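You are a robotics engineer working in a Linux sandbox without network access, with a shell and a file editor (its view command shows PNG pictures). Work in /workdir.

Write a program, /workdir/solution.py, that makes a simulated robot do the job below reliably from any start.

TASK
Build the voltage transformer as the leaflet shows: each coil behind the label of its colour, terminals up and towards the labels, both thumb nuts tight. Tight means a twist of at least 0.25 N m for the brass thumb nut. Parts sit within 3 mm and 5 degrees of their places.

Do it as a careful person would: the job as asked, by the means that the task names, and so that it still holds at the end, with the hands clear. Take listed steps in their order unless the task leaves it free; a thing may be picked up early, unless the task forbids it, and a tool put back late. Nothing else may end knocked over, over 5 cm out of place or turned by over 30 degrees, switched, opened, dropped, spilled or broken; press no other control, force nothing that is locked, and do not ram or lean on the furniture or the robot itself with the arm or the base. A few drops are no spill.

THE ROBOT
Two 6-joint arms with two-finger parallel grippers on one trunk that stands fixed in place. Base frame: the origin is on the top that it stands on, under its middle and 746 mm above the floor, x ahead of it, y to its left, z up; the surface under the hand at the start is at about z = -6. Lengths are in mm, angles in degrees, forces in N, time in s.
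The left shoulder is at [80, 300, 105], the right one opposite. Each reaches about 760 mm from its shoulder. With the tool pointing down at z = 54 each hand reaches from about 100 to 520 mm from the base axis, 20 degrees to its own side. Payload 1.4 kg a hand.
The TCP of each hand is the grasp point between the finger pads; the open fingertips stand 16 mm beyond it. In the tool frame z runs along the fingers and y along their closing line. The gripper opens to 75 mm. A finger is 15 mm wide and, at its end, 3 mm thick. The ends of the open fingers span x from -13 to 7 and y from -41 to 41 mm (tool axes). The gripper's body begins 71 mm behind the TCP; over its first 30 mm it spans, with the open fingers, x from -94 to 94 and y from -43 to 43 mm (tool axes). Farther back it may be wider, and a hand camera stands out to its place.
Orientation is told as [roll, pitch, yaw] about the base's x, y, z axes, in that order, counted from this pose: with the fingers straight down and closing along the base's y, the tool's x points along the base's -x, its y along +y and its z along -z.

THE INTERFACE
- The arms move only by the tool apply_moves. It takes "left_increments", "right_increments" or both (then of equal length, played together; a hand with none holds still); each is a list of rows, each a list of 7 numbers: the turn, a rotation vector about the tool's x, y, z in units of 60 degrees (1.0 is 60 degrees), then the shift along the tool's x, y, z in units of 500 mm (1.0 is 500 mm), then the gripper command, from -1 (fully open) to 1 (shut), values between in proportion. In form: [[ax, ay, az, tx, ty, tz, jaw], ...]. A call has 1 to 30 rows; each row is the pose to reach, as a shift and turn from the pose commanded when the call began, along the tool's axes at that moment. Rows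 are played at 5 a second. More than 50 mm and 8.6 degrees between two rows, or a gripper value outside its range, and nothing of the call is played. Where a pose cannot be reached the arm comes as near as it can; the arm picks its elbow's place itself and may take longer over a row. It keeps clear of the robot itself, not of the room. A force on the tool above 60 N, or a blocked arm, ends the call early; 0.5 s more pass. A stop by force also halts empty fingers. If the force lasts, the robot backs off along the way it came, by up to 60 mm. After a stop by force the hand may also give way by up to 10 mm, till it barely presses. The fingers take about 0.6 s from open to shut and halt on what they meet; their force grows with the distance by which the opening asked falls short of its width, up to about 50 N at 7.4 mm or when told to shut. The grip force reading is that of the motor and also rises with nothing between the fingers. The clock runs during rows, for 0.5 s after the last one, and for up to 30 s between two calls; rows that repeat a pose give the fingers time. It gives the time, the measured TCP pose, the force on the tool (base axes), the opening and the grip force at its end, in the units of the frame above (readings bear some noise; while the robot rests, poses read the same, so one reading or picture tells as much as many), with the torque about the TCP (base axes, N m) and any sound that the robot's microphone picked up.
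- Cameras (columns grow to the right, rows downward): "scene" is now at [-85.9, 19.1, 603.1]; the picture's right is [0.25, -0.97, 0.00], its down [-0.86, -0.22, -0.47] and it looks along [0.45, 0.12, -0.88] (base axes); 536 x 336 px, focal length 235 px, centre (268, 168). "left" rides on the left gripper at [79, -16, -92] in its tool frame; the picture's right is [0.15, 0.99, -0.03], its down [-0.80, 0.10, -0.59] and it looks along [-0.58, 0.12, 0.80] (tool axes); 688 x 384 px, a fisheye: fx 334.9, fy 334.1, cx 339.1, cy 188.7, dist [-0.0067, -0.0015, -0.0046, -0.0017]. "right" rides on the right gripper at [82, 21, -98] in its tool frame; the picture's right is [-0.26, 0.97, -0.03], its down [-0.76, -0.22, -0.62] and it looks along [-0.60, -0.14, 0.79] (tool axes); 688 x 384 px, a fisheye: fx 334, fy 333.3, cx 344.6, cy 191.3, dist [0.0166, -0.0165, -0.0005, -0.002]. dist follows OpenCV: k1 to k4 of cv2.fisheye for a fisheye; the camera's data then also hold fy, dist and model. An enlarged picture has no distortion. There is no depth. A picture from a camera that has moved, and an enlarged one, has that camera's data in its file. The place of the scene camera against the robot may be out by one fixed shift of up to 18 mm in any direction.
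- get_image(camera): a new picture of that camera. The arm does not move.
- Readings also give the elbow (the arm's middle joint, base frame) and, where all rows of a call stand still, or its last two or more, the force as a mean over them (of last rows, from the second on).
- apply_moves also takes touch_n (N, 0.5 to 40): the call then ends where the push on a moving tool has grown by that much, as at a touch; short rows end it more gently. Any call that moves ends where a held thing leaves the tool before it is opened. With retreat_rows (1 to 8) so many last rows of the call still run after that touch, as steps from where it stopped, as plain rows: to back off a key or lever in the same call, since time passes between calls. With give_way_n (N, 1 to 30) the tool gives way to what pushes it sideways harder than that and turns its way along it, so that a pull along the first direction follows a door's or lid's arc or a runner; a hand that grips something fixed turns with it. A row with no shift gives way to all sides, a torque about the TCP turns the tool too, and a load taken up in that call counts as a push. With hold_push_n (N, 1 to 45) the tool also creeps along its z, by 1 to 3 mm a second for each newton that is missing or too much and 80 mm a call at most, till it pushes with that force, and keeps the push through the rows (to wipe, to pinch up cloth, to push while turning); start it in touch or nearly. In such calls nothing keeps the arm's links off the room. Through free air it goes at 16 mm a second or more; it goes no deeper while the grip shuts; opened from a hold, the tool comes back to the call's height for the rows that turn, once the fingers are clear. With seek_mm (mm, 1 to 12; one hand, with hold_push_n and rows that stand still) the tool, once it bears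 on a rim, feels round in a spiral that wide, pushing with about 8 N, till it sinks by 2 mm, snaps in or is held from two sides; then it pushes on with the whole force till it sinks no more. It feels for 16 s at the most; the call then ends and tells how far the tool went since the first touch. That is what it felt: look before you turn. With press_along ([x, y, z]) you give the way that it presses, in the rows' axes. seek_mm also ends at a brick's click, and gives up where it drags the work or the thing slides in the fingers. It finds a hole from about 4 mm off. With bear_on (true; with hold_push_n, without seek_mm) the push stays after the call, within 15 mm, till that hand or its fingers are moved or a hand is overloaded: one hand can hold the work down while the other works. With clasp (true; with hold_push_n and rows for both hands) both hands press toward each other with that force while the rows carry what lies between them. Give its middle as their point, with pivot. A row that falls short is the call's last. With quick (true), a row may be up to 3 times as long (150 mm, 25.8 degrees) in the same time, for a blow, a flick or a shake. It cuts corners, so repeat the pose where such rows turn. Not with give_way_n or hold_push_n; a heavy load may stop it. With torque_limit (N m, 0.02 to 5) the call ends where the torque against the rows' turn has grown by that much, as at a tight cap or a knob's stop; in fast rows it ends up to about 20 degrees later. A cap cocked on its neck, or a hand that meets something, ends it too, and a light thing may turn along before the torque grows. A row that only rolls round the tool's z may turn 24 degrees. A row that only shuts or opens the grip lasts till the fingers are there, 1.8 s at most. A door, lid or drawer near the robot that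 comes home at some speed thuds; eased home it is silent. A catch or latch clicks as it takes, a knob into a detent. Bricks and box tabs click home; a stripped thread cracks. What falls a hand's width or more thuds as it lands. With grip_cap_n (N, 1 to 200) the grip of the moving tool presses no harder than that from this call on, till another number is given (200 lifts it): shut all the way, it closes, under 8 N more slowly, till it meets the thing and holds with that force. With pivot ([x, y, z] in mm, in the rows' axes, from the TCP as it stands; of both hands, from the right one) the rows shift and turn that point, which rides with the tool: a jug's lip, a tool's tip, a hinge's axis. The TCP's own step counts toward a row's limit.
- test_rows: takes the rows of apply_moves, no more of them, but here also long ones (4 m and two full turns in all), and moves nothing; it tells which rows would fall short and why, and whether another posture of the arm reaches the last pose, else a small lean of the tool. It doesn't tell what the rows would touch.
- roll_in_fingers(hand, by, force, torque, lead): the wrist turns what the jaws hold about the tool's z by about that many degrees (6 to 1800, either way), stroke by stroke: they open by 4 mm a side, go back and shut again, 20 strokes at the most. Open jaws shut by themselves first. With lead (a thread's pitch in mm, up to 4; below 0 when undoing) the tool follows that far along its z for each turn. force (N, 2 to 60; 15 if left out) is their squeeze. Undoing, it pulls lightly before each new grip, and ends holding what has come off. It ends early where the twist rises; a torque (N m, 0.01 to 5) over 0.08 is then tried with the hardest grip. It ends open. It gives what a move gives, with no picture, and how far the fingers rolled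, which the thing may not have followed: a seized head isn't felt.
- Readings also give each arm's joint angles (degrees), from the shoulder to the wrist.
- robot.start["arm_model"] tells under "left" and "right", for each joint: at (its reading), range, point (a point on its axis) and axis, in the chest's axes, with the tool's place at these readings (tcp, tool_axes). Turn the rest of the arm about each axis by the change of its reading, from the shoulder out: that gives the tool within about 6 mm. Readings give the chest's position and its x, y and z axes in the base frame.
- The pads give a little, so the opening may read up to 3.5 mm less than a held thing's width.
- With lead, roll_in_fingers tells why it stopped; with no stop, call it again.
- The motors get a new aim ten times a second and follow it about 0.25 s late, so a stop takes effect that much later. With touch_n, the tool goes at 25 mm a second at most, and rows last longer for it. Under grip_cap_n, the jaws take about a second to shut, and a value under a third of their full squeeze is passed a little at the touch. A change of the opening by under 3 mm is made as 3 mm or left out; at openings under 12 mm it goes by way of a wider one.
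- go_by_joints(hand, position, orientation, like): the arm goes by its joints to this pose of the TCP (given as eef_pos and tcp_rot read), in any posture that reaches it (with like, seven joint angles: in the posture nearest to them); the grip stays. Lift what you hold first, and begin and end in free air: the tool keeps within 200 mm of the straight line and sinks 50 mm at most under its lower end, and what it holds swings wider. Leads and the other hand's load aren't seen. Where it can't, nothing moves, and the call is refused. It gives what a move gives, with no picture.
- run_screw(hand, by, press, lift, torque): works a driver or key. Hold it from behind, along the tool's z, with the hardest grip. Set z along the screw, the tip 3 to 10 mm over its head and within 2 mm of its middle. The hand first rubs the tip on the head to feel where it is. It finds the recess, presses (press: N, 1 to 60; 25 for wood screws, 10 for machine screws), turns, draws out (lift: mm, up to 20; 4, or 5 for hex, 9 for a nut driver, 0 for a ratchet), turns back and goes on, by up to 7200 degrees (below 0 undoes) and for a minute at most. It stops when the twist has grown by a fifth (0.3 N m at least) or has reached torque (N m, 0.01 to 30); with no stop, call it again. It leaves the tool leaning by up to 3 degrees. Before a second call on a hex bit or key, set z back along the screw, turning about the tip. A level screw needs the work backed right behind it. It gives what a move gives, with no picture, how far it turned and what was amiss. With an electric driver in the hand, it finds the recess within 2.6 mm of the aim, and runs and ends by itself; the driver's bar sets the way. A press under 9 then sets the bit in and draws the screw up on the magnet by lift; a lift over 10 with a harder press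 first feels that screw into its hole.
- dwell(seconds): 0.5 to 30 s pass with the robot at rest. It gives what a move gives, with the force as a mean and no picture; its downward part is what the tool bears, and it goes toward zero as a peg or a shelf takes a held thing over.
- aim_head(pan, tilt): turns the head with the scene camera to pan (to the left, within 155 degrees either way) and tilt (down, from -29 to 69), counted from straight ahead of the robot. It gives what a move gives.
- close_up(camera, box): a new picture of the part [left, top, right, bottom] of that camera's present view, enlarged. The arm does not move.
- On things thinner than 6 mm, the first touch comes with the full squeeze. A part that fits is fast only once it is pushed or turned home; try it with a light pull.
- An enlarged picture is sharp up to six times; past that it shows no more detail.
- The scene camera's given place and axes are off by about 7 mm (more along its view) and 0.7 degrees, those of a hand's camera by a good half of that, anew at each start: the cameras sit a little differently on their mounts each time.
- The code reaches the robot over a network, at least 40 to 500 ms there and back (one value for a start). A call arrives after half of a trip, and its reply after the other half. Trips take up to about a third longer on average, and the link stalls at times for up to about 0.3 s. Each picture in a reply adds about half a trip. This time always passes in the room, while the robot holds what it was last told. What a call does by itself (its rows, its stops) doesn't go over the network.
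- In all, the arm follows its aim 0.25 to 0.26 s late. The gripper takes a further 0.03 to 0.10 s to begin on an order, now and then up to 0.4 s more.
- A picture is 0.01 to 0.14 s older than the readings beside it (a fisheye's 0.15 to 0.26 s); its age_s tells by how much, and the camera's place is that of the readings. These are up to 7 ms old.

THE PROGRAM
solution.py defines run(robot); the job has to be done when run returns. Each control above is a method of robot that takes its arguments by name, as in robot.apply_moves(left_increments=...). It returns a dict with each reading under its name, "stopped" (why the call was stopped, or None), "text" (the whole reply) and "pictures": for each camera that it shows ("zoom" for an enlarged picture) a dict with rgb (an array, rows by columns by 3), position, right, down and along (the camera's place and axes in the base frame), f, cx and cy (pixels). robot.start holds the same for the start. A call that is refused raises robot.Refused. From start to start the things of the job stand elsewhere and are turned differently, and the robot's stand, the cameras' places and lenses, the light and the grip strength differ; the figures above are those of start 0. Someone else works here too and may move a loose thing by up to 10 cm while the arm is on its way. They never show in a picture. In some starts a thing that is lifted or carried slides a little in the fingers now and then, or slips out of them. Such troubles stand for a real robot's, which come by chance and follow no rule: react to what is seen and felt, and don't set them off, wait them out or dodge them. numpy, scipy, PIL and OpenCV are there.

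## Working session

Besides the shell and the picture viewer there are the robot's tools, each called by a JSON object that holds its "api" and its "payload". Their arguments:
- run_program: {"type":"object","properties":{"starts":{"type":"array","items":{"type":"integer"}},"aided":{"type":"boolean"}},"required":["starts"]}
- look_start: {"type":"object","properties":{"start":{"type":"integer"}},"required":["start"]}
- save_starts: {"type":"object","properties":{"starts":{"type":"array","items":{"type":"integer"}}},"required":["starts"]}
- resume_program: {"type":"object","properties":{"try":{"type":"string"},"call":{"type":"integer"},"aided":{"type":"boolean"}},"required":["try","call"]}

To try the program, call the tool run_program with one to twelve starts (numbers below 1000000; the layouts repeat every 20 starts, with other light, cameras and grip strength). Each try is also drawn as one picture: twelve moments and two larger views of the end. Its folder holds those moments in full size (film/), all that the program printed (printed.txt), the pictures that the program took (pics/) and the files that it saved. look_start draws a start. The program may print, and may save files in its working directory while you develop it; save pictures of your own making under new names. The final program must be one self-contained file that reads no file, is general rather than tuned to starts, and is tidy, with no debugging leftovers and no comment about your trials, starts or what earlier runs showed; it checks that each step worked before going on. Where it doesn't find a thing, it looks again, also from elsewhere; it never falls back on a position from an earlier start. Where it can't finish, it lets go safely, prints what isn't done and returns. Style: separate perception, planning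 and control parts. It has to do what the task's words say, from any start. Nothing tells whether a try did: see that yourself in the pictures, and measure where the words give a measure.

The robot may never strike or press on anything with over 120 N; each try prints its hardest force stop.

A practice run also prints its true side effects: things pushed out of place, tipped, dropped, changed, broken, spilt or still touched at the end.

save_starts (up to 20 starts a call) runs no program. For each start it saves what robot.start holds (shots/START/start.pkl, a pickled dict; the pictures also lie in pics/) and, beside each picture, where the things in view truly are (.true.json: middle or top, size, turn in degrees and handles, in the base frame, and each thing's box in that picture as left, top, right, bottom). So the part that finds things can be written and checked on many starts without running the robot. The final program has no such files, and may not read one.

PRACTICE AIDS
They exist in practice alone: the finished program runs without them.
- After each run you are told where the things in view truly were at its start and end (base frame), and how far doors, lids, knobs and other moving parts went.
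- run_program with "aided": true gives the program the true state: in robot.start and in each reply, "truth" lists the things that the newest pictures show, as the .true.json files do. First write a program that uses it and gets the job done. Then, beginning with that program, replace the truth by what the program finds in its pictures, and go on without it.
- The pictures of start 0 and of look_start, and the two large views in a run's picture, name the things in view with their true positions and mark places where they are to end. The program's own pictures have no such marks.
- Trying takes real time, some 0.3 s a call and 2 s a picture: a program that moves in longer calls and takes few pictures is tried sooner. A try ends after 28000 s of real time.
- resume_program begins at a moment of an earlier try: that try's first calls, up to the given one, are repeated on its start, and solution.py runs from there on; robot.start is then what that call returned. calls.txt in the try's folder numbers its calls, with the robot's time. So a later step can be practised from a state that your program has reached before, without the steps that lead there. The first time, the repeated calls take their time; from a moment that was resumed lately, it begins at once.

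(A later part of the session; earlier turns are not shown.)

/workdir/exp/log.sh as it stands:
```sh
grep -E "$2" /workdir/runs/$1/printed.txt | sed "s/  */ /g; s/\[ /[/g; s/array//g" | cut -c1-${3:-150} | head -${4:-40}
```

```bash
cd /workdir && for s in 6013 5012 8016; do echo "=== $s"; exp/log.sh 044_start$s "Setback|route|lies|drag |again" 200 40; done; echo; cat runs/043_start6013/printed.txt | head -40
```

```text
=== 6013
59s route collar 2.1 58 [('left', ([281., 176.]), 42, 0.5, 0, 0), ('left', ([376., 56.]), 42, 1.6, 12, 0)]
75s route collar 2.4 1 [('left', ([376., 54.]), 43, 2.4, 23, -2)]
120s route collar 2.0 52 [('right', ([138., 85.]), 42, 0.5, 0, 0), ('right', ([315., 18.]), 42, 1.5, 12, 0)]
134s route collar 1.2 2 [('right', ([314., 18.]), 42, 1.2, 12, 0)]
186s route red coil 0.9 4 [('left', ([409., 237.]), 30, 0.3, 0, 0), ('left', ([374., 52.]), 30, 0.6, 0, 0)]
199s route red coil 0.4 1 [('left', ([374., 52.]), 30, 0.4, 0, 0)]
253s route blue coil 1.1 83 [('right', ([262., -107.]), 6, 0.2, 0, 0), ('right', ([320., -380.]), 6, 0.1, 0, 0), ('right', ([320., -380.]), 30, 0.3, 0, 0), ('right', ([314., 16.]), 30, 0.5, 0, 0)]
267s route blue coil 0.9 42 [('right', ([320., -380.]), 6, 0.1, 0, 0), ('right', ([320., -380.]), 30, 0.3, 0, 0), ('right', ([314., 16.]), 30, 0.5, 0, 0)]
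286s route blue coil 0.8 5 [('right', ([318., -380.]), 30, 0.3, 0, 0), ('right', ([314., 17.]), 30, 0.5, 0, 0)]
302s route blue coil 0.3 1 [('right', ([314., 16.]), 30, 0.3, 0, 0)]
353s drag left [729.05 268.67 18.59] [-57.57 -16.9 0. ] [-2.8 60.35 -31.89 -73.93 14.02 103.17]
Setback in fitting the yoke: the yoke isn't where it was
385s lies yoke True 0.48647755791562863 -1.395282664697306 [0. -0.01 1. ]
391s lies yoke True 0.3376052420275873 -0.17287732143728451 [-0. -0.01 1. ]
392s route yoke 8.5 45 [('left', ([657., 255.]), 23, 5.4, 0, 18), ('left', ([160., -20.]), 23, 2.0, 0, 18), ('right', ([160., -20.]), 30, 0.3, 0, 0), ('right', ([344., 34.]), 30, 0.9, 0, 0)]
Setback in fitting the yoke: the fingers missed their hold
410s route yoke 9.9 45 [('left', ([656., 255.]), 23, 6.8, 0, 18), ('left', ([160., -20.]), 23, 2.0, 0, 18), ('right', ([160., -20.]), 30, 0.3, 0, 0), ('right', ([344., 34.]), 30, 0.9, 0, 0)]
Setback in fitting the yoke: the fingers missed their hold
428s route yoke 11.4 45 [('left', ([656., 254.]), 23, 8.3, 0, 18), ('left', ([160., -20.]), 23, 2.0, 0, 18), ('right', ([160., -20.]), 30, 0.3, 0, 0), ('right', ([344., 34.]), 30, 0.9, 0, 0)]
Setback in fitting the yoke: the fingers missed their hold
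445s route yoke 13.0 45 [('left', ([657., 254.]), 23, 9.8, 0, 18), ('left', ([160., -20.]), 23, 2.0, 0, 18), ('right', ([160., -20.]), 30, 0.3, 0, 0), ('right', ([343., 34.]), 30, 0.9, 0, 0)]
Setback in fitting the yoke: the fingers missed their hold
464s route yoke 14.5 45 [('left', ([657., 254.]), 23, 11.3, 0, 18), ('left', ([160., -20.]), 23, 2.0, 0, 18), ('right', ([160., -20.]), 30, 0.3, 0, 0), ('right', ([343., 34.]), 30, 0.9, 0, 0)]
Setback in fitting the yoke: the yoke isn't where it was
482s lies yoke True 0.5245695096426228 -0.11858258982785985 [0. -0.01 1. ]
488s lies yoke True 0.09072386545275357 -0.3291011033260123 [0. -0. 1.]
489s route yoke 2.0 61 [('left', ([576., 300.]), 36, 0.5, 0, 0), ('left', ([160., -20.]), 36, 0.3, 0, 0), ('right', ([160., -20.]), 30, 0.3, 0, 0), ('right', ([343., 34.]), 30, 0.9, 0, 0)]
505s route yoke 1.2 48 [('left', ([160., -20.]), 36, 0.1, 0, 0), ('right', ([160., -20.]), 30, 0.3, 0, 0), ('right', ([343., 34.]), 30, 0.9, 0, 0)]
526s route yoke 1.1 7 [('right', ([158., -19.]), 30, 0.3, 0, 0), ('right', ([344., 34.]), 30, 0.9, 0, 0)]
540s route yoke 0.8 1 [('right', ([343., 34.]), 30, 0.8, 0, 0)]
585s route clamp bar 1.7 16 [('right', ([99., -99.]), 24, 0.2, 0, 0), ('right', ([344., 34.]), 24, 1.5, 0, 0)]
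597s route clamp bar 1.5 1 [('right', ([343., 34.]), 24, 1.5, 0, 0)]
634s route thumb nut 1.7 149 [('left', ([210., -147.]), 24, 0.2, 0, 0), ('left', ([373., 52.]), 24, 1.5, 0, 0)]
648s route thumb nut 1.6 8 [('left', ([373., 52.]), 24, 1.6, 0, 0)]
1120s route thumb nut 1.7 87 [('left', ([540., 439.]), 24, 0.2, 0, 0), ('left', ([314., 17.]), 24, 1.5, 0, 0)]
1134s route thumb nut 1.6 8 [('left', ([314., 17.]), 24, 1.6, 0, 0)]
=== 5012
70s drag left [596.66 21.87 88.1 ] [-55.33 23.2 0. ] [-29.9 35.09 1.99 -101.92 10.84 5.3 ]
105s drag left [541.16 30.33 89.65] [-53.9 26.35 0. ] [-30.59 25.22 12.07 -96.43 5.41 3.48]
136s drag left [486.89 41.85 92.07] [-52.09 29.77 0. ] [-31.66 19.08 11.43 -77.91 2.11 2.26]
176s drag right [679.37 -184.96 15.3 ] [-59.73 5.71 0. ] [8.74 56.43 -31.19 -59.45 -8.21 -101.62]
Setback in fitting the collar: the collar isn't where it was
192s lies collar True 0.1550405462899078 1.232631305609491 [-0. 0. 1.]
198s lies collar True 0.14123306870221816 0.33499195757468536 [-0. -0. 1.]
199s route collar 3.0 26 [('right', ([629., -82.]), 48, 1.2, 0, 0), ('right', ([508., 27.]), 48, 1.8, 12, 0)]
212s route collar 1.5 1 [('right', ([508., 27.]), 46, 1.5, 6, 0)]
269s route collar 2.7 54 [('left', ([153., -159.]), 36, 0.8, 0, 0), ('left', ([447., 63.]), 36, 1.8, 18, 0)]
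282s route collar 1.6 1 [('left', ([447., 62.]), 36, 1.6, 18, 0)]
342s route blue coil 3.0 47 [('right', ([464., -227.]), 18, 0.2, 0, 0), ('right', ([180., 0.]), 18, 0.1, 0, 0), ('left', ([180., 0.]), 36, 0.3, 0, 0), ('left', ([508., 27.]), 36, 2.3, 0, 0)]
359s route blue coil 2.7 30 [('right', ([180., 0.]), 18, 0.1, 0, 0), ('left', ([180., 0.]), 36, 0.3, 0, 0), ('left', ([508., 27.]), 36, 2.3, 0, 0)]
378s route blue coil 2.6 3 [('left', ([180., -1.]), 36, 0.3, 0, 0), ('left', ([508., 27.]), 36, 2.3, 0, 0)]
393s route blue coil 1.9 1 [('left', ([508., 28.]), 36, 1.9, 0, 0)]
Setback in fitting the blue coil: the left camera can't see the core
427s route blue coil 3.4 1 [('left', ([508., 28.]), 36, 3.4, 0, 0)]
Setback in fitting the blue coil: the left camera can't see the core
456s route blue coil 4.8 1 [('left', ([508., 28.]), 36, 4.8, 0, 0)]
Setback in fitting the blue coil: the left camera can't see the core
501s route blue coil 6.3 1 [('left', ([508., 28.]), 36, 6.3, 0, 0)]
582s route red coil 1.2 149 [('left', ([279., -35.]), 12, 0.1, 0, 0), ('left', ([180., 40.]), 12, 0.1, 0, 0), ('left', ([180., 40.]), 30, 0.3, 0, 0), ('left', ([447., 62.]), 30, 0.7, 0, 0)]
598s route red coil 1.0 68 [('left', ([180., 40.]), 12, 0.1, 0, 0), ('left', ([180., 40.]), 30, 0.3, 0, 0), ('left', ([447., 62.]), 30, 0.7, 0, 0)]
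612s route red coil 0.9 4 [('left', ([178., 40.]), 30, 0.3, 0, 0), ('left', ([447., 62.]), 30, 0.7, 0, 0)]
627s route red coil 0.5 1 [('left', ([447., 63.]), 30, 0.5, 0, 0)]
691s route yoke 3.3 190 [('right', ([662., -329.]), 48, 1.0, 0, 0), ('right', ([320., -20.]), 48, 0.9, 0, 0), ('left', ([320., -20.]), 30, 0.3, 0, 0), ('left', ([478., 45.]), 30, 1.2, 0, 0)]
710s route yoke 1.7 132 [('right', ([320., -20.]), 47, 0.2, 0, 0), ('left', ([320., -20.]), 30, 0.3, 0, 0), ('left', ([478., 45.]), 30, 1.2, 0, 0)]
731s route yoke 1.4 7 [('left', ([323., -19.]), 30, 0.3, 0, 0), ('left', ([478., 45.]), 30, 1.2, 0, 0)]
748s route yoke 1.1 1 [('left', ([478., 45.]), 30, 1.1, 0, 0)]
803s route clamp bar 2.2 16 [('left', ([351., -149.]), 42, 0.5, 0, 0), ('left', ([478., 45.]), 42, 1.8, 0, 0)]
818s route clamp bar 1.6 1 [('left', ([478., 45.]), 42, 1.6, 0, 0)]
854s drag right [777.56 -164.57 16.05] [-59.97 2.02 0. ] [9.53 74.11 -48.89 -83.85 -9.78 -95.97]
879s drag right [768.6 -164.61 11.97] [-59.96 2.28 0. ] [9.61 73.3 -48.81 -80.09 -9.72 -96.65]
901s route thumb nut 4.5 45 [('right', ([708., -167.]), 48, 2.6, 0, 0), ('right', ([507., 27.]), 48, 1.9, 0, 0)]
919s route thumb nut 1.7 6 [('right', ([506., 27.]), 48, 1.7, 0, 0)]
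1639s route thumb nut 1.9 143 [('left', ([95., 33.]), 30, 0.3, 0, 0), ('left', ([446., 62.]), 30, 1.6, 0, 0)]
1659s route thumb nut 1.6 8 [('left', ([446., 62.]), 30, 1.6, 0, -1)]
=== 8016
65s route collar 2.0 70 [('left', ([368., 5.]), 42, 0.4, 0, 0), ('left', ([406., 139.]), 42, 1.6, 12, 0)]
79s route collar 1.3 2 [('left', ([407., 139.]), 42, 1.3, 12, 0)]
137s route collar 2.1 73 [('left', ([254., 12.]), -30, 0.5, 0, 0), ('left', ([392., 207.]), -30, 1.6, 12, 0)]
156s route collar 1.5 1 [('left', ([391., 207.]), -29, 1.5, 12, 0)]
225s route blue coil 2.9 22 [('left', ([190., 167.]), 18, 0.2, 0, 0), ('left', ([406., 138.]), 18, 2.7, 0, 0)]
240s route blue coil 2.4 1 [('left', ([406., 137.]), 18, 2.4, 0, 0)]
305s route red coil 3.7 5 [('left', ([607., 186.]), 36, 1.4, 0, 0), ('left', ([391., 206.]), 36, 2.4, 11, 0)]
321s route red coil 2.1 1 [('left', ([391., 206.]), 36, 2.1, 6, 0)]
385s route yoke 6.5 792 [('right', ([-6., 161.]), 34, 3.0, 0, 18), ('right', ([320., 0.]), 34, 2.2, 0, 18), ('left', ([320., 0.]), 30, 0.3, 0, 0), ('left', ([399., 172.]), 30, 1.1, 0, 0)]
Setback in fitting the yoke: the fingers missed their hold
414s route yoke 3.1 345 [('right', ([-6., 160.]), 12, 1.6, 0, 0), ('right', ([140., -40.]), 12, 0.1, 0, 0), ('left', ([140., -40.]), 30, 0.3, 0, 0), ('left', ([399., 171.]), 30, 1.1, 0, 0)]
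433s route yoke 1.5 144 [('right', ([140., -40.]), 12, 0.1, 0, 0), ('left', ([140., -40.]), 30, 0.3, 0, 0), ('left', ([398., 171.]), 30, 1.1, 0, 0)]
451s route yoke 1.4 7 [('left', ([140., -41.]), 30, 0.3, 0, 0), ('left', ([398., 171.]), 30, 1.1, 0, 0)]
466s route yoke 1.0 1 [('left', ([398., 171.]), 30, 1.0, 0, 0)]
531s route clamp bar 7.1 92 [('right', ([448., -28.]), 48, 2.0, 0, 0), ('right', ([399., 171.]), 48, 5.1, 0, 0)]
550s route clamp bar 2.8 321 [('right', ([320., 0.]), 48, 0.9, 0, 0), ('left', ([320., 0.]), 30, 0.3, 0, 0), ('left', ([399., 171.]), 30, 1.7, 0, 0)]
565s route clamp bar 2.0 20 [('left', ([319., 1.]), 30, 0.3, 0, 0), ('left', ([399., 171.]), 30, 1.7, 0, 0)]
580s route clamp bar 1.7 1 [('left', ([399., 171.]), 30, 1.7, 0, 0)]
613s drag left [791.93 287.91 11.54] [-59.42 8.32 0. ] [-3.36 76.87 -52.68 -82.99 -3.73 -92.53]
636s drag left [750.18 301.48 7.66] [-56.73 -19.54 0. ] [-0.14 62.96 -26.75 -90.71 16.27 100.46]
661s route thumb nut 8.8 706 [('left', ([677., 280.]), 46, 4.5, 0, -13), ('left', ([260., -40.]), 46, 2.7, 0, -13), ('left', ([260., -40.]), 24, 0.2, 0, 0), ('left', ([405., 137.]), 24, 1.5, 0, 0)]
679s route thumb nut 4.0 626 [('left', ([260., -40.]), 47, 2.3, 0, -13), ('left', ([260., -40.]), 24, 0.2, 0, 0), ('left', ([405., 137.]), 24, 1.5, 0, 0)]
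694s route thumb nut 1.6 123 [('left', ([261., -42.]), 24, 0.2, 0, 0), ('left', ([405., 137.]), 24, 1.5, 0, 0)]
707s route thumb nut 1.5 8 [('left', ([405., 137.]), 24, 1.5, 0, 0)]
1216s route thumb nut 3.1 352 [('left', ([36., 77.]), 24, 1.7, 0, 0), ('left', ([391., 206.]), 24, 1.5, 0, 0)]
Setback in fitting the thumb nut: the arm has no clear path
1222s route thumb nut 4.6 398 [('left', ([36., 77.]), 36, 3.0, 0, 0), ('left', ([391., 206.]), 36, 1.6, 0, 0)]
1240s route thumb nut 1.4 10 [('left', ([391., 206.]), 37, 1.4, 0, 0)]

Setback in fitting the collar: the collar isn't where it was
Setback in fitting the yoke: the yoke isn't where it was
Setback in fitting the yoke: the yoke isn't where it was
Setback in fitting the yoke: the fingers missed their hold
Setback in fitting the yoke: the fingers missed their hold
Setback in fitting the yoke: the fingers missed their hold
Setback in fitting the yoke: the fingers missed their hold
Setback in fitting the yoke: the fingers missed their hold
Setback in fitting the yoke: the fingers missed their hold
Setback in fitting the yoke: the fingers missed their hold
Setback in fitting the yoke: the fingers missed their hold
Setback in fitting the yoke: the fingers missed their hold
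Setback in fitting the yoke: the fingers missed their hold
Stopped: fitting the yoke failed. Not fitted: thumb nut, thumb nut, clamp bar, yoke.
```

```bash
cd /workdir && cat src/g_plan.py
```

```text
# ======================================================================================
# Planning: clear paths, grips and the way of a part to its seat
# ======================================================================================

LEVERS = np.radians([450, 450, 380, 240, 180, 110])  # mm that the hand goes for a degree of each joint
FOLDED = [np.array([base, -back, back - 38.0, -20, 0, 0]) for base in (0, 20, -20) for back in (32, 24, 16)]
HOVER = STUD_TOP + 12  # height on the core at which a part is brought over the studs
APPROACH_SLACK, RELEASE_SLACK = 18.0, 9.0  # how much wider than a part the fingers open
SLIDES = {COLLAR: 54.0, RED_COIL: 44.0, BLUE_COIL: 44.0}  # how far a part may slide home by itself
LIGHT_PARTS = (COLLAR, BAR)  # these may be held off their middle
STROKE_OPENING, STROKE_STEP = 39.0, 6.0
DRAG_LENGTH = 60.0
RANDOM = np.random.default_rng(0)
CORE_REACH = 500.0  # how far from an arm the core may stand for parts to be brought over its studs


def distance_from_arms(pose):
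    return min(norm((pose[:3, 3] - arm_root(side))[:2]) for side in SIDES)


def other(side):
    return "right" if side == "left" else "left"


def folded_posture(world, side):
    """The posture in which the arm is out of the way, and off the walls."""
    arm = world.arms[side]
    return max(FOLDED, key=lambda joints: min(35, world.wall_gap(arm.bodies(joints, FULL_OPENING))))


class Clearance:
    """What one arm has to keep clear of, with the other arm where it is or else folded."""

    def __init__(self, world, side, but=None, folded=False):
        self.world, self.arm = world, world.arms[side]
        twin = world.arms[other(side)]
        posture = folded_posture(world, twin.side) if folded else twin.joints
        self.obstacles = [(body, pose, 6.0) for body, pose in FIXTURES]  # each with its own margin
        self.obstacles += [(body, pose, 18.0 if folded else 10.0)
                           for body, pose in twin.bodies(posture, twin.opening)]
        self.obstacles += [(thing.shape.body, world.pose(thing), 8.0 if thing.kind is LEAFLET else 0.0)
                           for thing in world.things
                           if thing.place not in (None, side) and thing is not but]
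        if not world.core.place and world.core.last_seen is not None:
            self.obstacles.append((world.core.shape.body, world.core.last_seen, 30.0))
        self.middles = np.array([carry(pose, body.middle) for body, pose, _ in self.obstacles])
        self.radii = np.array([body.radius + extra for body, _, extra in self.obstacles])

    def body_gap(self, body, pose, far):
        near = norm(self.middles - carry(pose, body.middle), axis=1) < self.radii + body.radius + far
        for obstacle, where, extra in itertools.compress(self.obstacles, near):
            if body is not LINK_BODIES[0] or obstacle is not ARM_FOOT:
                far = body.gap(pose, obstacle, where, far + extra) - extra
        return far

    def blocks_sight(self, point, eye):
        return any(solid.hides(carry(inverse(pose), [point]), carry(inverse(pose), eye), 0)
                   for body, pose, _ in self.obstacles for solid in body.solids)

    def gaps(self, joints, opening, far, in_transit=False):
        """Each link's distance from all else, then the arm's from the walls. The fingers may be at
        the table, except in transit."""
        bodies = self.arm.bodies(joints, opening)
        load = self.world.held_by(self.arm.side)
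        if in_transit and load:
            bodies.append((load.shape.body, bodies[-1][1] @ load.local))
        gaps = np.array([self.body_gap(body, pose, far) for body, pose in bodies], float)
        for index, (body, pose) in enumerate(bodies[3:], 3):
            gaps[index] = body.gap(pose, *bodies[0], gaps[index])
            if in_transit or body is self.arm.palm:
                lowest = (body.points @ pose[2, :3]).min() + pose[2, 3]
                gaps[index] = min(gaps[index], lowest - self.world.table_height)
        return np.r_[gaps, min(far, self.world.wall_gap(bodies))]


class Pathfinder:
    """Finds postures that lead an arm to a goal in straight, clear legs."""

    MARGIN = 22.0

    def __init__(self, world, side, goal, opening):
        self.clearance, self.opening = Clearance(world, side), opening
        self.arm = world.arms[side]
        self.ends = np.array([self.arm.joints, goal])
        self.end_gaps = np.array([self.clearance.gaps(end, opening, self.MARGIN + 2, True)
                                  for end in self.ends])
        self.widening = 0.1  # how fast a narrow gap at an end has to grow to the margin

    def spare(self, joints):
        gone = norm((joints - self.ends) * LEVERS, axis=1, keepdims=True)
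        needed = (self.end_gaps - 1.5 + self.widening * gone).min(axis=0)
        needed[0] = min(needed[0], self.MARGIN / 3)
        needed[-1] = self.end_gaps[:, -1].min() - 6
        gaps = self.clearance.gaps(joints, self.opening, self.MARGIN + 25, True)
        return (gaps - np.minimum(needed, self.MARGIN)).min()

    def is_clear(self, a, b):
        length, gone = norm((b - a) * LEVERS), 6.0
        while gone < length:
            room = self.spare(a + (b - a) * gone / length)
            if room < 0:
                return False
            gone += 10 + room
        return True

    def vias(self, count, scatter):
        """Postures backed off from both ends, and random ones between and above them."""
        start, goal = self.ends
        shares = RANDOM.uniform(-0.3, 1.3, (count, 1)) + RANDOM.normal(0, 0.2, (count, 6))
        detours = RANDOM.normal((0, -16, -8, -4, 0, 0), (10, 14, 16, 12, 8, 8), (count, 6))
        tools = backed_off([self.arm.root @ link_poses(end)[-1] for end in self.ends])
        vias = np.vstack([self.arm.joints_for(tools),
                          start + (goal - start) * shares.clip(0, 1) + scatter * detours])
        return vias.clip(JOINT_LOW + 6, JOINT_HIGH - 6)

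    def through(self, vias):
        nodes = np.array([*self.ends, *(via for via in vias if self.spare(via) >= 0)])
        lengths = norm((nodes[:, None] - nodes) * LEVERS, axis=2) ** 1.15 + 1
        checked = set()
        while len(checked) < 8 * len(vias):
            onward = dijkstra(lengths, indices=1, return_predecessors=True)[1]
            if onward[0] < 0:
                break
            route = [0]
            while route[-1] != 1:
                leg = route[-1], onward[route[-1]]
                if leg not in checked and not self.is_clear(*nodes[list(leg)]):
                    lengths[leg] = lengths[leg[::-1]] = np.inf
                checked.add(leg)
                if lengths[leg] == np.inf:
                    break
                route.append(leg[1])
            else:
                return list(nodes[route[1:]])
        return None

    def path(self, trail):
        """The postures, or None. They may be from the trail by which the arm came."""
        if self.is_clear(*self.ends):
            return [self.ends[1]]
        for count, scatter, self.widening in ((40, 0.5, 0.1), (120, 1.0, 0.1), (160, 0.5, 0.02)):
            path = self.through([*trail, *self.vias(count, scatter)])
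            if path:
                return path
        return None


@dataclass(frozen=True, eq=False)
class Grip:
    pose: np.ndarray  # of the tool, in the part's frame
    width: float
    cost: float = 0.0


def grips_of(kind, rest=np.eye(4), slanting=False):
    """The ways to hold a part that lies so: fingers on two sides, tilted about their closing line.
    In a slanting grip that line isn't level, which gets a part out of a tight corner."""
    corners = kind.shape.body.points
    corners = carry(rest, corners[corners[:, 2] <= COIL_HEIGHT])
    low, high = corners.min(axis=0), corners.max(axis=0)
    foot = inverse(rest) @ shift(*(low + high)[:2] / 2)
    spots = np.mgrid[-30:8:0.5, -14:17:0.5].reshape(2, -1).T
    sides = ConvexHull(PAD).equations
    pad = np.insert(spots[(spots @ sides[:, :2].T + sides[:, 2] <= 0.2).all(axis=1)], 1, 0, axis=1)
    grips = []
    for yaw in kind.yaws(rest, 90):
        length, width = (high - low)[[1, 0] if yaw % 180 else [0, 1]]
        steepest = min(18.0, math.degrees((high[2] - 5) / (width + APPROACH_SLACK / 2)))
        if not 20 < width < FULL_OPENING - 12 or (slanting and steepest < 6):
            continue
        slants, tilts = both(steepest) if slanting else (0,), range(-48, 67, 12 if slanting else 6)
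        asides = (0, *both(0.28 * length)) if kind in LIGHT_PARTS else (0,)
        for slant, tilt, aside in itertools.product(slants, tilts, asides):
            lean = turn(slant * X) @ turn(-tilt * Y) @ DOWN
            points = carry(lean, pad)
            tip_height = max(1.5 + abs(lean[2, 1]) * (width + APPROACH_SLACK) / 2, high[2] - 22)
            height = tip_height - points[:, 2].min()
            x, y, _ = points[points[:, 2] + height < high[2]].mean(axis=0)
            grips.append(Grip(foot @ turn(yaw * Z) @ shift(aside - x, -y, height) @ lean, width,
                              (tilt / 50) ** 2 + abs(aside) / 30))
    return grips


def lowest(points, poses):
    """For each pose, the height of the lowest of the points."""
    return (poses[..., 2, :3] @ points.T).min(axis=-1) + poses[..., 2, 3]


def backed_off(tools, share=1.0, rise=None):
    """The tool poses at a share of their way out: straight up by a rise, else up and along the fingers."""
    tools = np.array(tools)
    tools[..., :3, 3] += share * (48 * unit(Z - tools[..., :3, 2]) if rise is None else rise * Z)
    return tools


def room_at(arm, tools):
    """How many degrees the arm's joints have to spare at the tool poses."""
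    return joint_room(arm.motors_for(arm.joints_for(tools)))


def way_off_leaflet(world, side):
    """If the hand is close beside the leaflet and can slide off along it: the tool pose to go to."""
    if not world.leaflet.place:
        return None
    arm, pose = world.arms[side], world.pose(world.leaflet)
    outward = pose[:3, 0] * np.sign(carry(inverse(pose), arm.tool[:3, 3])[0])
    tools = np.array([shift(*length * outward) @ arm.tool for length in np.linspace(20, 110, 6)])
    if arm.palm.gap(arm.tool, LEAFLET.shape.body, pose, 50) >= 50 or room_at(arm, tools).min() < 0:
        return None
    clearance = Clearance(world, side, world.leaflet)
    gap = min(clearance.gaps(joints, FULL_OPENING, 30)[1:-1].min() for joints in arm.joints_for(tools))
    return tools[-1] if gap > 25 else None


def free_spots(world, part, count):
    """Places on the table where the part can be set down."""
    spots = np.mgrid[80:560:20, -420:421:20].reshape(2, -1).T
    radius = np.minimum(world.free_radius(part, spots), 130)
    merit = np.where(radius > part.shape.body.radius + 20, radius - 0.1 * np.abs(spots[:, 1]), -np.inf)
    return spread_out(spots, merit, 65, count)


def vantages(world, point, count):
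    """Postures in which a free hand's camera sees the point, from directions well apart."""
    cameras = shift(*point) @ np.array([
        turn(yaw * Z) @ turn(lean * Y) @ shift(z=distance) @ DOWN @ turn(roll * Z)
        for yaw, lean, distance, roll in itertools.product(range(0, 360, 30), (25, 45, 65), (220, 320, 450),
                                                           range(0, 360, 30))])
    options = [(norm(camera[:3, 3] - point) / 200 - min(room, 20) / 20, side, camera)
               for side, arm in world.arms.items() if not world.held_by(side)
               for camera, room in zip(cameras, room_at(arm, cameras @ inverse(arm.mount))) if room > 3]
    clearances = {side: Clearance(world, side, folded=True) for side in SIDES}
    chosen, sights = [], []
    for _, side, camera in sorted(options, key=lambda option: option[0]):
        if len(chosen) < count and all(angle_between(camera[:3, 2], sight) > 45 for sight in sights):
            clearance = clearances[side]
            joints = clearance.arm.joints_for(camera @ inverse(clearance.arm.mount))
            if (clearance.gaps(joints, FULL_OPENING, 40, True)[1:].min() >= 30
                    and not clearance.blocks_sight(point, camera[:3, 3])):
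                chosen.append((side, joints))
                sights.append(camera[:3, 2])
    return chosen


@dataclass
class Hold:
    """An arm holding a part at one pose."""
    side: str
    grip: Grip
    pose: np.ndarray
    rise: float  # how far the way out leads straight up, or None on the table
    is_seat: bool
    short_by: float  # how far above a seat the fingers have to let go

    @property
    def tool(self):
        return self.pose @ shift(z=self.short_by) @ self.grip.pose


def likeness(failures, side, tools):
    """What it costs that tool poses resemble those of failed attempts, each of them (side, tool)."""
    cost = np.zeros(len(tools))
    for failed_side, failed in failures:
        if failed_side == side:
            apart = norm(tools[:, :3, 3] - failed[:3, 3], axis=1) / 50
            turned = norm(tools[:, :3, :3] - failed[:3, :3], axis=(1, 2)) / 0.4
            cost += np.exp(-apart ** 2) * (0.5 + np.exp(-turned ** 2))
    return cost


class Router:
    """Finds how a part gets to its seat, set down and taken anew on the way where need be.
    Station 0 is the seat, station 1 is where the part is, and the others are free spots."""

    REGRIP_COST = 5.0

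    def __init__(self, world, part, seat, failures):
        self.world, self.part, self.failures = world, part, failures
        self.clearances = {side: Clearance(world, side, part, folded=True) for side in SIDES}
        self.rests = part.kind.rests if part.tumbled else part.kind.rests[:1]
        hands = [[(side, grip) for slanting in (False, True) for grip in grips_of(part.kind, rest, slanting)
                  for side in SIDES] for rest in self.rests]
        self.hands = hands[0] + (sum(hands, []) if part.tumbled else [])
        self.proper = len(hands[0])  # the first so many grips take the part only while it is upright
        self.held = len(self.hands) if part.place in SIDES else None  # the index of the present grip
        if self.held:
            self.hands.append((part.place, Grip(inverse(part.local), world.arms[part.place].opening + 2)))
        self.rises = {0: HOVER - seat[2, 3]}  # at the stations on the core, the way up past the studs
        if part.place == "core":
            self.rises[1] = HOVER - part.local[2, 3]
        self.ways = np.array([turn(yaw * Z) for yaw in np.arange(0, 360, 360 / part.kind.symmetry)])
        self.stations, self.short_by = [], {}
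        self.costs = np.zeros((0, len(self.hands), len(self.ways)))
        self.add_stations([world.pose(world.core) @ seat])
        self.add_stations([world.pose(part)])
        if self.held:
            self.costs[1] = np.inf
        if part.tumbled or part.loose:
            self.costs[0, self.proper:] = np.inf

    def add_stations(self, poses):
        """Rates each hand, grip and way round at these poses of the part by the joints' room."""
        rise, is_seat = self.rises.get(len(self.stations)), not self.stations
        costs = np.full((len(poses), *self.costs.shape[1:]), np.inf)
        stations = np.reshape(poses, (-1, 1, 4, 4))
        for index, (side, grip) in enumerate(self.hands):
            tools = stations @ (self.ways @ grip.pose)
            pads = np.vstack([np.insert(PAD, 1, y / 2, axis=1) for y in both(grip.width + APPROACH_SLACK)])
            floor = self.world.table_height + (-6 if index == self.held else 0.5)
            fair = (lowest(pads, tools) > floor) & (tools[..., 2, 2] < -0.3)
            fair &= np.abs(tools[..., 2, 1]) < (0.1 if is_seat else 0.5)
            fair &= (stations[..., 2, 2] > UPRIGHT) | (index >= self.proper)
            tools = tools[fair]
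            room = room_at(self.world.arms[side], np.array([tools, backed_off(tools, 1, rise)])).min(axis=0)
            cost = (grip.cost / 2 + 4 * np.exp(-room.clip(0) / 5) + 6 * np.abs(tools[:, 2, 1])
                    + likeness(self.failures, side, tools))
            if is_seat and self.part.kind in COILS:  # a coil hides the core from a hand camera that is low
                cost += 0.7 * (np.degrees(np.arcsin(-tools[:, 2, 0])) - 40).clip(0)
            costs[:, index][fair] = np.where(room > 1.5, cost, np.inf)
        self.stations += poses
        self.costs = np.concatenate([self.costs, costs])

    def add_free_spots(self):
        self.add_stations([self.world.on_table(*spot, yaw) @ rest
                           for spot in free_spots(self.world, self.part, 12 if self.part.tumbled else 24)
                           for rest in self.rests for yaw in self.part.kind.yaws(rest, 30)])

    def check(self, station, hand, way):
        """Adds what obstacles cost to one rating."""
        side, grip = self.hands[hand]
        clearance = self.clearances[side]
        tool = self.stations[station] @ self.ways[way] @ grip.pose
        rise, slack = self.rises.get(station), APPROACH_SLACK if station else RELEASE_SLACK
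        gap, short_by, cost = 20.0, np.inf, 0.0
        for share in (1, 0.5, 0) if rise is None else np.linspace(1, 0, pieces(rise, 6) + 1):
            pose = backed_off(tool, share, rise) if share else shift(z=2 if station else 4) @ tool
            here = clearance.gaps(clearance.arm.joints_for(pose), grip.width + slack, gap).min()
            if rise is not None:
                here = clearance.body_gap(finger_body(round(grip.width - 3)), pose, here)
            if not station and here < 8 and short_by <= SLIDES.get(self.part.kind, 0):
                break
            gap, short_by = here, 0 if station else share * rise
            if gap < 2:
                cost = np.inf
                break
        self.short_by[station, hand, way] = short_by
        self.costs[station, hand, way] += cost + short_by / 15 + 4 * math.exp(-max(gap, 0) / 5)

    def hold(self, station, hand, way):
        return Hold(*self.hands[hand], self.stations[station] @ self.ways[way], self.rises.get(station),
                    station == 0, self.short_by[station, hand, way])

    def cheapest(self):
        """The best route by the present ratings, as (station, hand, way) in order."""
        best = self.costs.min(axis=2)
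        holding, links = best[0], []
        for _ in range(3):
            lying = best[1:] + holding
            via = best[1:] + lying.min(axis=1, keepdims=True) + self.REGRIP_COST
            next_station = np.where(via.min(axis=0) < holding, 1 + via.argmin(axis=0), 0)
            links.append((next_station, lying.argmin(axis=1)))
            holding = np.minimum(holding, via.min(axis=0))
        hand = self.held or np.argmin(best[1] + holding)
        route = [] if self.held else [(1, hand)]
        for next_station, next_hand in reversed(links):
            station = next_station[hand]
            if station:
                route += [(station, hand), (station, next_hand[station - 1])]
                hand = route[-1][1]
        return [(*stop, self.costs[stop].argmin()) for stop in route + [(0, hand)]]

    def next_hold(self, is_allowed):
        """The first hold of the best route that begins with an allowed one, or None."""
        while True:
            route = self.cheapest()
            cost = sum(self.costs[stop] for stop in route)
            unchecked = [stop for stop in route if stop not in self.short_by]
            if cost > self.REGRIP_COST and len(self.stations) == 2:
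                self.add_free_spots()
            elif cost == np.inf:
                return None
            elif unchecked:
                self.check(*min(unchecked))
            elif is_allowed(self.hold(*route[0])):
                trace("route", self.part.kind.name, round(cost, 1), len(self.short_by), [(self.hands[h][0], self.stations[s][:2, 3].round(), round(angle_between(self.hands[h][1].pose[:3, 0], Z) - 90), round(self.costs[s, h, w], 1), round(self.short_by[s, h, w]), round(angle_between(self.hands[h][1].pose[:3, 1], Z) - 90)) for s, h, w in route])
                return self.hold(*route[0])
            else:
                self.costs[route[0]] = np.inf

    def is_beyond_reach(self):
        return np.isinf(self.costs[1]).all()

    def resting_place(self):
        """A hold in which the held part can be set down."""
        self.add_free_spots()
        costs = self.costs[1:, self.held]
        while costs.min() < np.inf:
            station, way = np.unravel_index(costs.argmin(), costs.shape)
            stop = station + 1, self.held, way
            if stop in self.short_by:
                return self.hold(*stop)
            self.check(*stop)
        raise Setback(f"there is no place for the {self.part.kind.name}")


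def longest_run(flags):
    """The indices of the longest unbroken row of true flags round a circle."""
    breaks = np.flatnonzero(~np.r_[False, flags, flags, False])
    best = np.diff(breaks).argmax()
    return np.arange(breaks[best], breaks[best + 1] - 1) % len(flags)


def plan_stroke(world, nut, seat, failures):
    """How to turn a nut on its stud: (side, grip at the stroke's middle, half its angle), or None."""
    ways = np.array([turn(yaw * Z) for yaw in np.arange(0, 360, STROKE_STEP)])
    rises = np.array([shift(z=height) for height in (0, THREAD_LENGTH, THREAD_LENGTH + 20)])
    clearances = {side: Clearance(world, side, nut, folded=True) for side in SIDES}
    options = []
    for side, grip in itertools.product(SIDES, grips_of(NUT)):
        grips = shift(z=2) @ ways @ grip.pose
        tools = world.pose(world.core) @ seat @ grips
        fair = room_at(world.arms[side], rises[:, None] @ tools).min(axis=0) > 3
        cost = 40 * grip.cost + 20 * likeness(failures, side, tools).max()
        hope = min(180, STROKE_STEP * len(longest_run(fair))) - cost
        options.append((hope, cost, side, grips, tools, fair))
    best, stroke = -np.inf, None
    for hope, cost, side, grips, tools, fair in sorted(options, key=lambda option: -option[0]):
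        if hope > best:
            fair[fair] = [(clearances[side].gaps(joints, STROKE_OPENING, 8) > (6, 6, 6, 5, 2.5, 6)).all()
                          for joints in world.arms[side].joints_for(tools[fair])]
            run = longest_run(fair)
            half = min(90, STROKE_STEP * ((len(run) - 1) // 2))
            if half > 0 and 2 * half - cost > best:
                best, stroke = 2 * half - cost, (side, grips[run[len(run) // 2]], half)
    return stroke


@functools.lru_cache(maxsize=None)
def hooks(height):
    """Tool poses that put a flat side of the shut fingertips behind a part of that height, whose
    far side is at the origin and faces +x; and what each costs for being tight or shallow."""
    points = np.vstack([solid.ribs(1.0) for solid in finger_body(0).solids])
    tools, costs = [], []
    for tilt, roll, ease in itertools.product(range(-30, 64, 3), range(0, 360, 90), (1.0, 0.5, 0.0)):
        lean = turn(-tilt * Y) @ turn(roll * Z) @ DOWN
        fingers = carry(lean, points)
        z = np.interp(ease, (0, 1), (0.65 * height, max(2.5, 0.3 * height))) - fingers[:, 2].min()
        beside = fingers[fingers[:, 2] + z < height]
        tools.append(shift(1 + 6 * ease - beside[:, 0].min(), -beside[:, 1].mean(), z) @ lean)
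        costs.append(3 * (1 - ease) + (tilt / 50) ** 2 + (0 if roll % 180 else 2))
    return np.array(tools), np.array(costs)


def drag_holds(world, thing, pull):
    """Tool poses in which a hand can draw the thing that way, and their costs. The bare core is
    held by the top of a limb, which is as wide as the yoke."""
    pose = world.pose(thing)
    if thing is world.core:
        tools = [pose @ shift(x, 0, LIMB_TOP - YOKE_HEIGHT) @ turn(yaw * Z) @ grip.pose
                 for grip in grips_of(YOKE) for x in both(LIMB_X) for yaw in range(0, 360, 90)]
        return np.array(tools), 0.0
    frame = world.on_table(*carry(pose, thing.shape.body.middle)[:2], heading(-pull))
    outline = carry(inverse(frame) @ pose, thing.shape.body.points)
    tools, costs = hooks(round(max(outline[:, 2].max(), COLLAR_HEIGHT)))
    return frame @ shift(outline[np.abs(outline[:, 1]) < 25, 0].max()) @ tools, costs


def plan_drags(world, thing, failures):
    """Ways to draw a thing into the arms' range, the best first, as (side, tool pose, shift)."""
    outline, is_core = carry(world.pose(thing), thing.shape.body.points[::3]), thing is world.core
    options = []
    for (side, arm), slant in itertools.product(world.arms.items(), range(-60, 61, 6)):
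        inward = heading((300, 150 * SIDES[side], 0) - outline.mean(axis=0))
        pull = DRAG_LENGTH * turn((inward + slant) * Z)[:3, 0]
        lane = world.free_radius(thing, np.vstack([outline + k * pull / 3 for k in (1, 2, 3)])).min()
        tools, costs = drag_holds(world, thing, pull)
        rooms = room_at(arm, np.array([tools, backed_off(tools), shift(*pull) @ tools])).min(axis=0)
        costs = (costs + 4 * np.exp(-rooms.clip(0) / 5) + likeness(failures, side, tools)
                 + 4 * math.exp(-max(lane, 0) / 15) + abs(slant) / 40)
        fair = (rooms > 0.8) & (lane > 3) & (lowest(arm.palm.points, tools) > world.table_height + 4)
        options += [(cost, side, tool, pull) for cost, tool in zip(costs[fair], tools[fair])]
    clearances = {side: Clearance(world, side, None if is_core else thing, folded=True) for side in SIDES}
    opening = LIMB_WIDTH + APPROACH_SLACK if is_core else 0
    options.sort(key=lambda option: option[0])
    for upper_arm, (_, side, tool, pull) in itertools.product((4, -2, -8, -12), options):
        poses = [tool, backed_off(tool)] + [shift(*k * pull / 2) @ tool for k in (1, 2) if not is_core]
        if all((clearances[side].gaps(joints, opening, 8) > (upper_arm, 4, 4, 4, 3, 4)).all()
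               for joints in world.arms[side].joints_for(np.array(poses))):
            yield side, tool, pull
```

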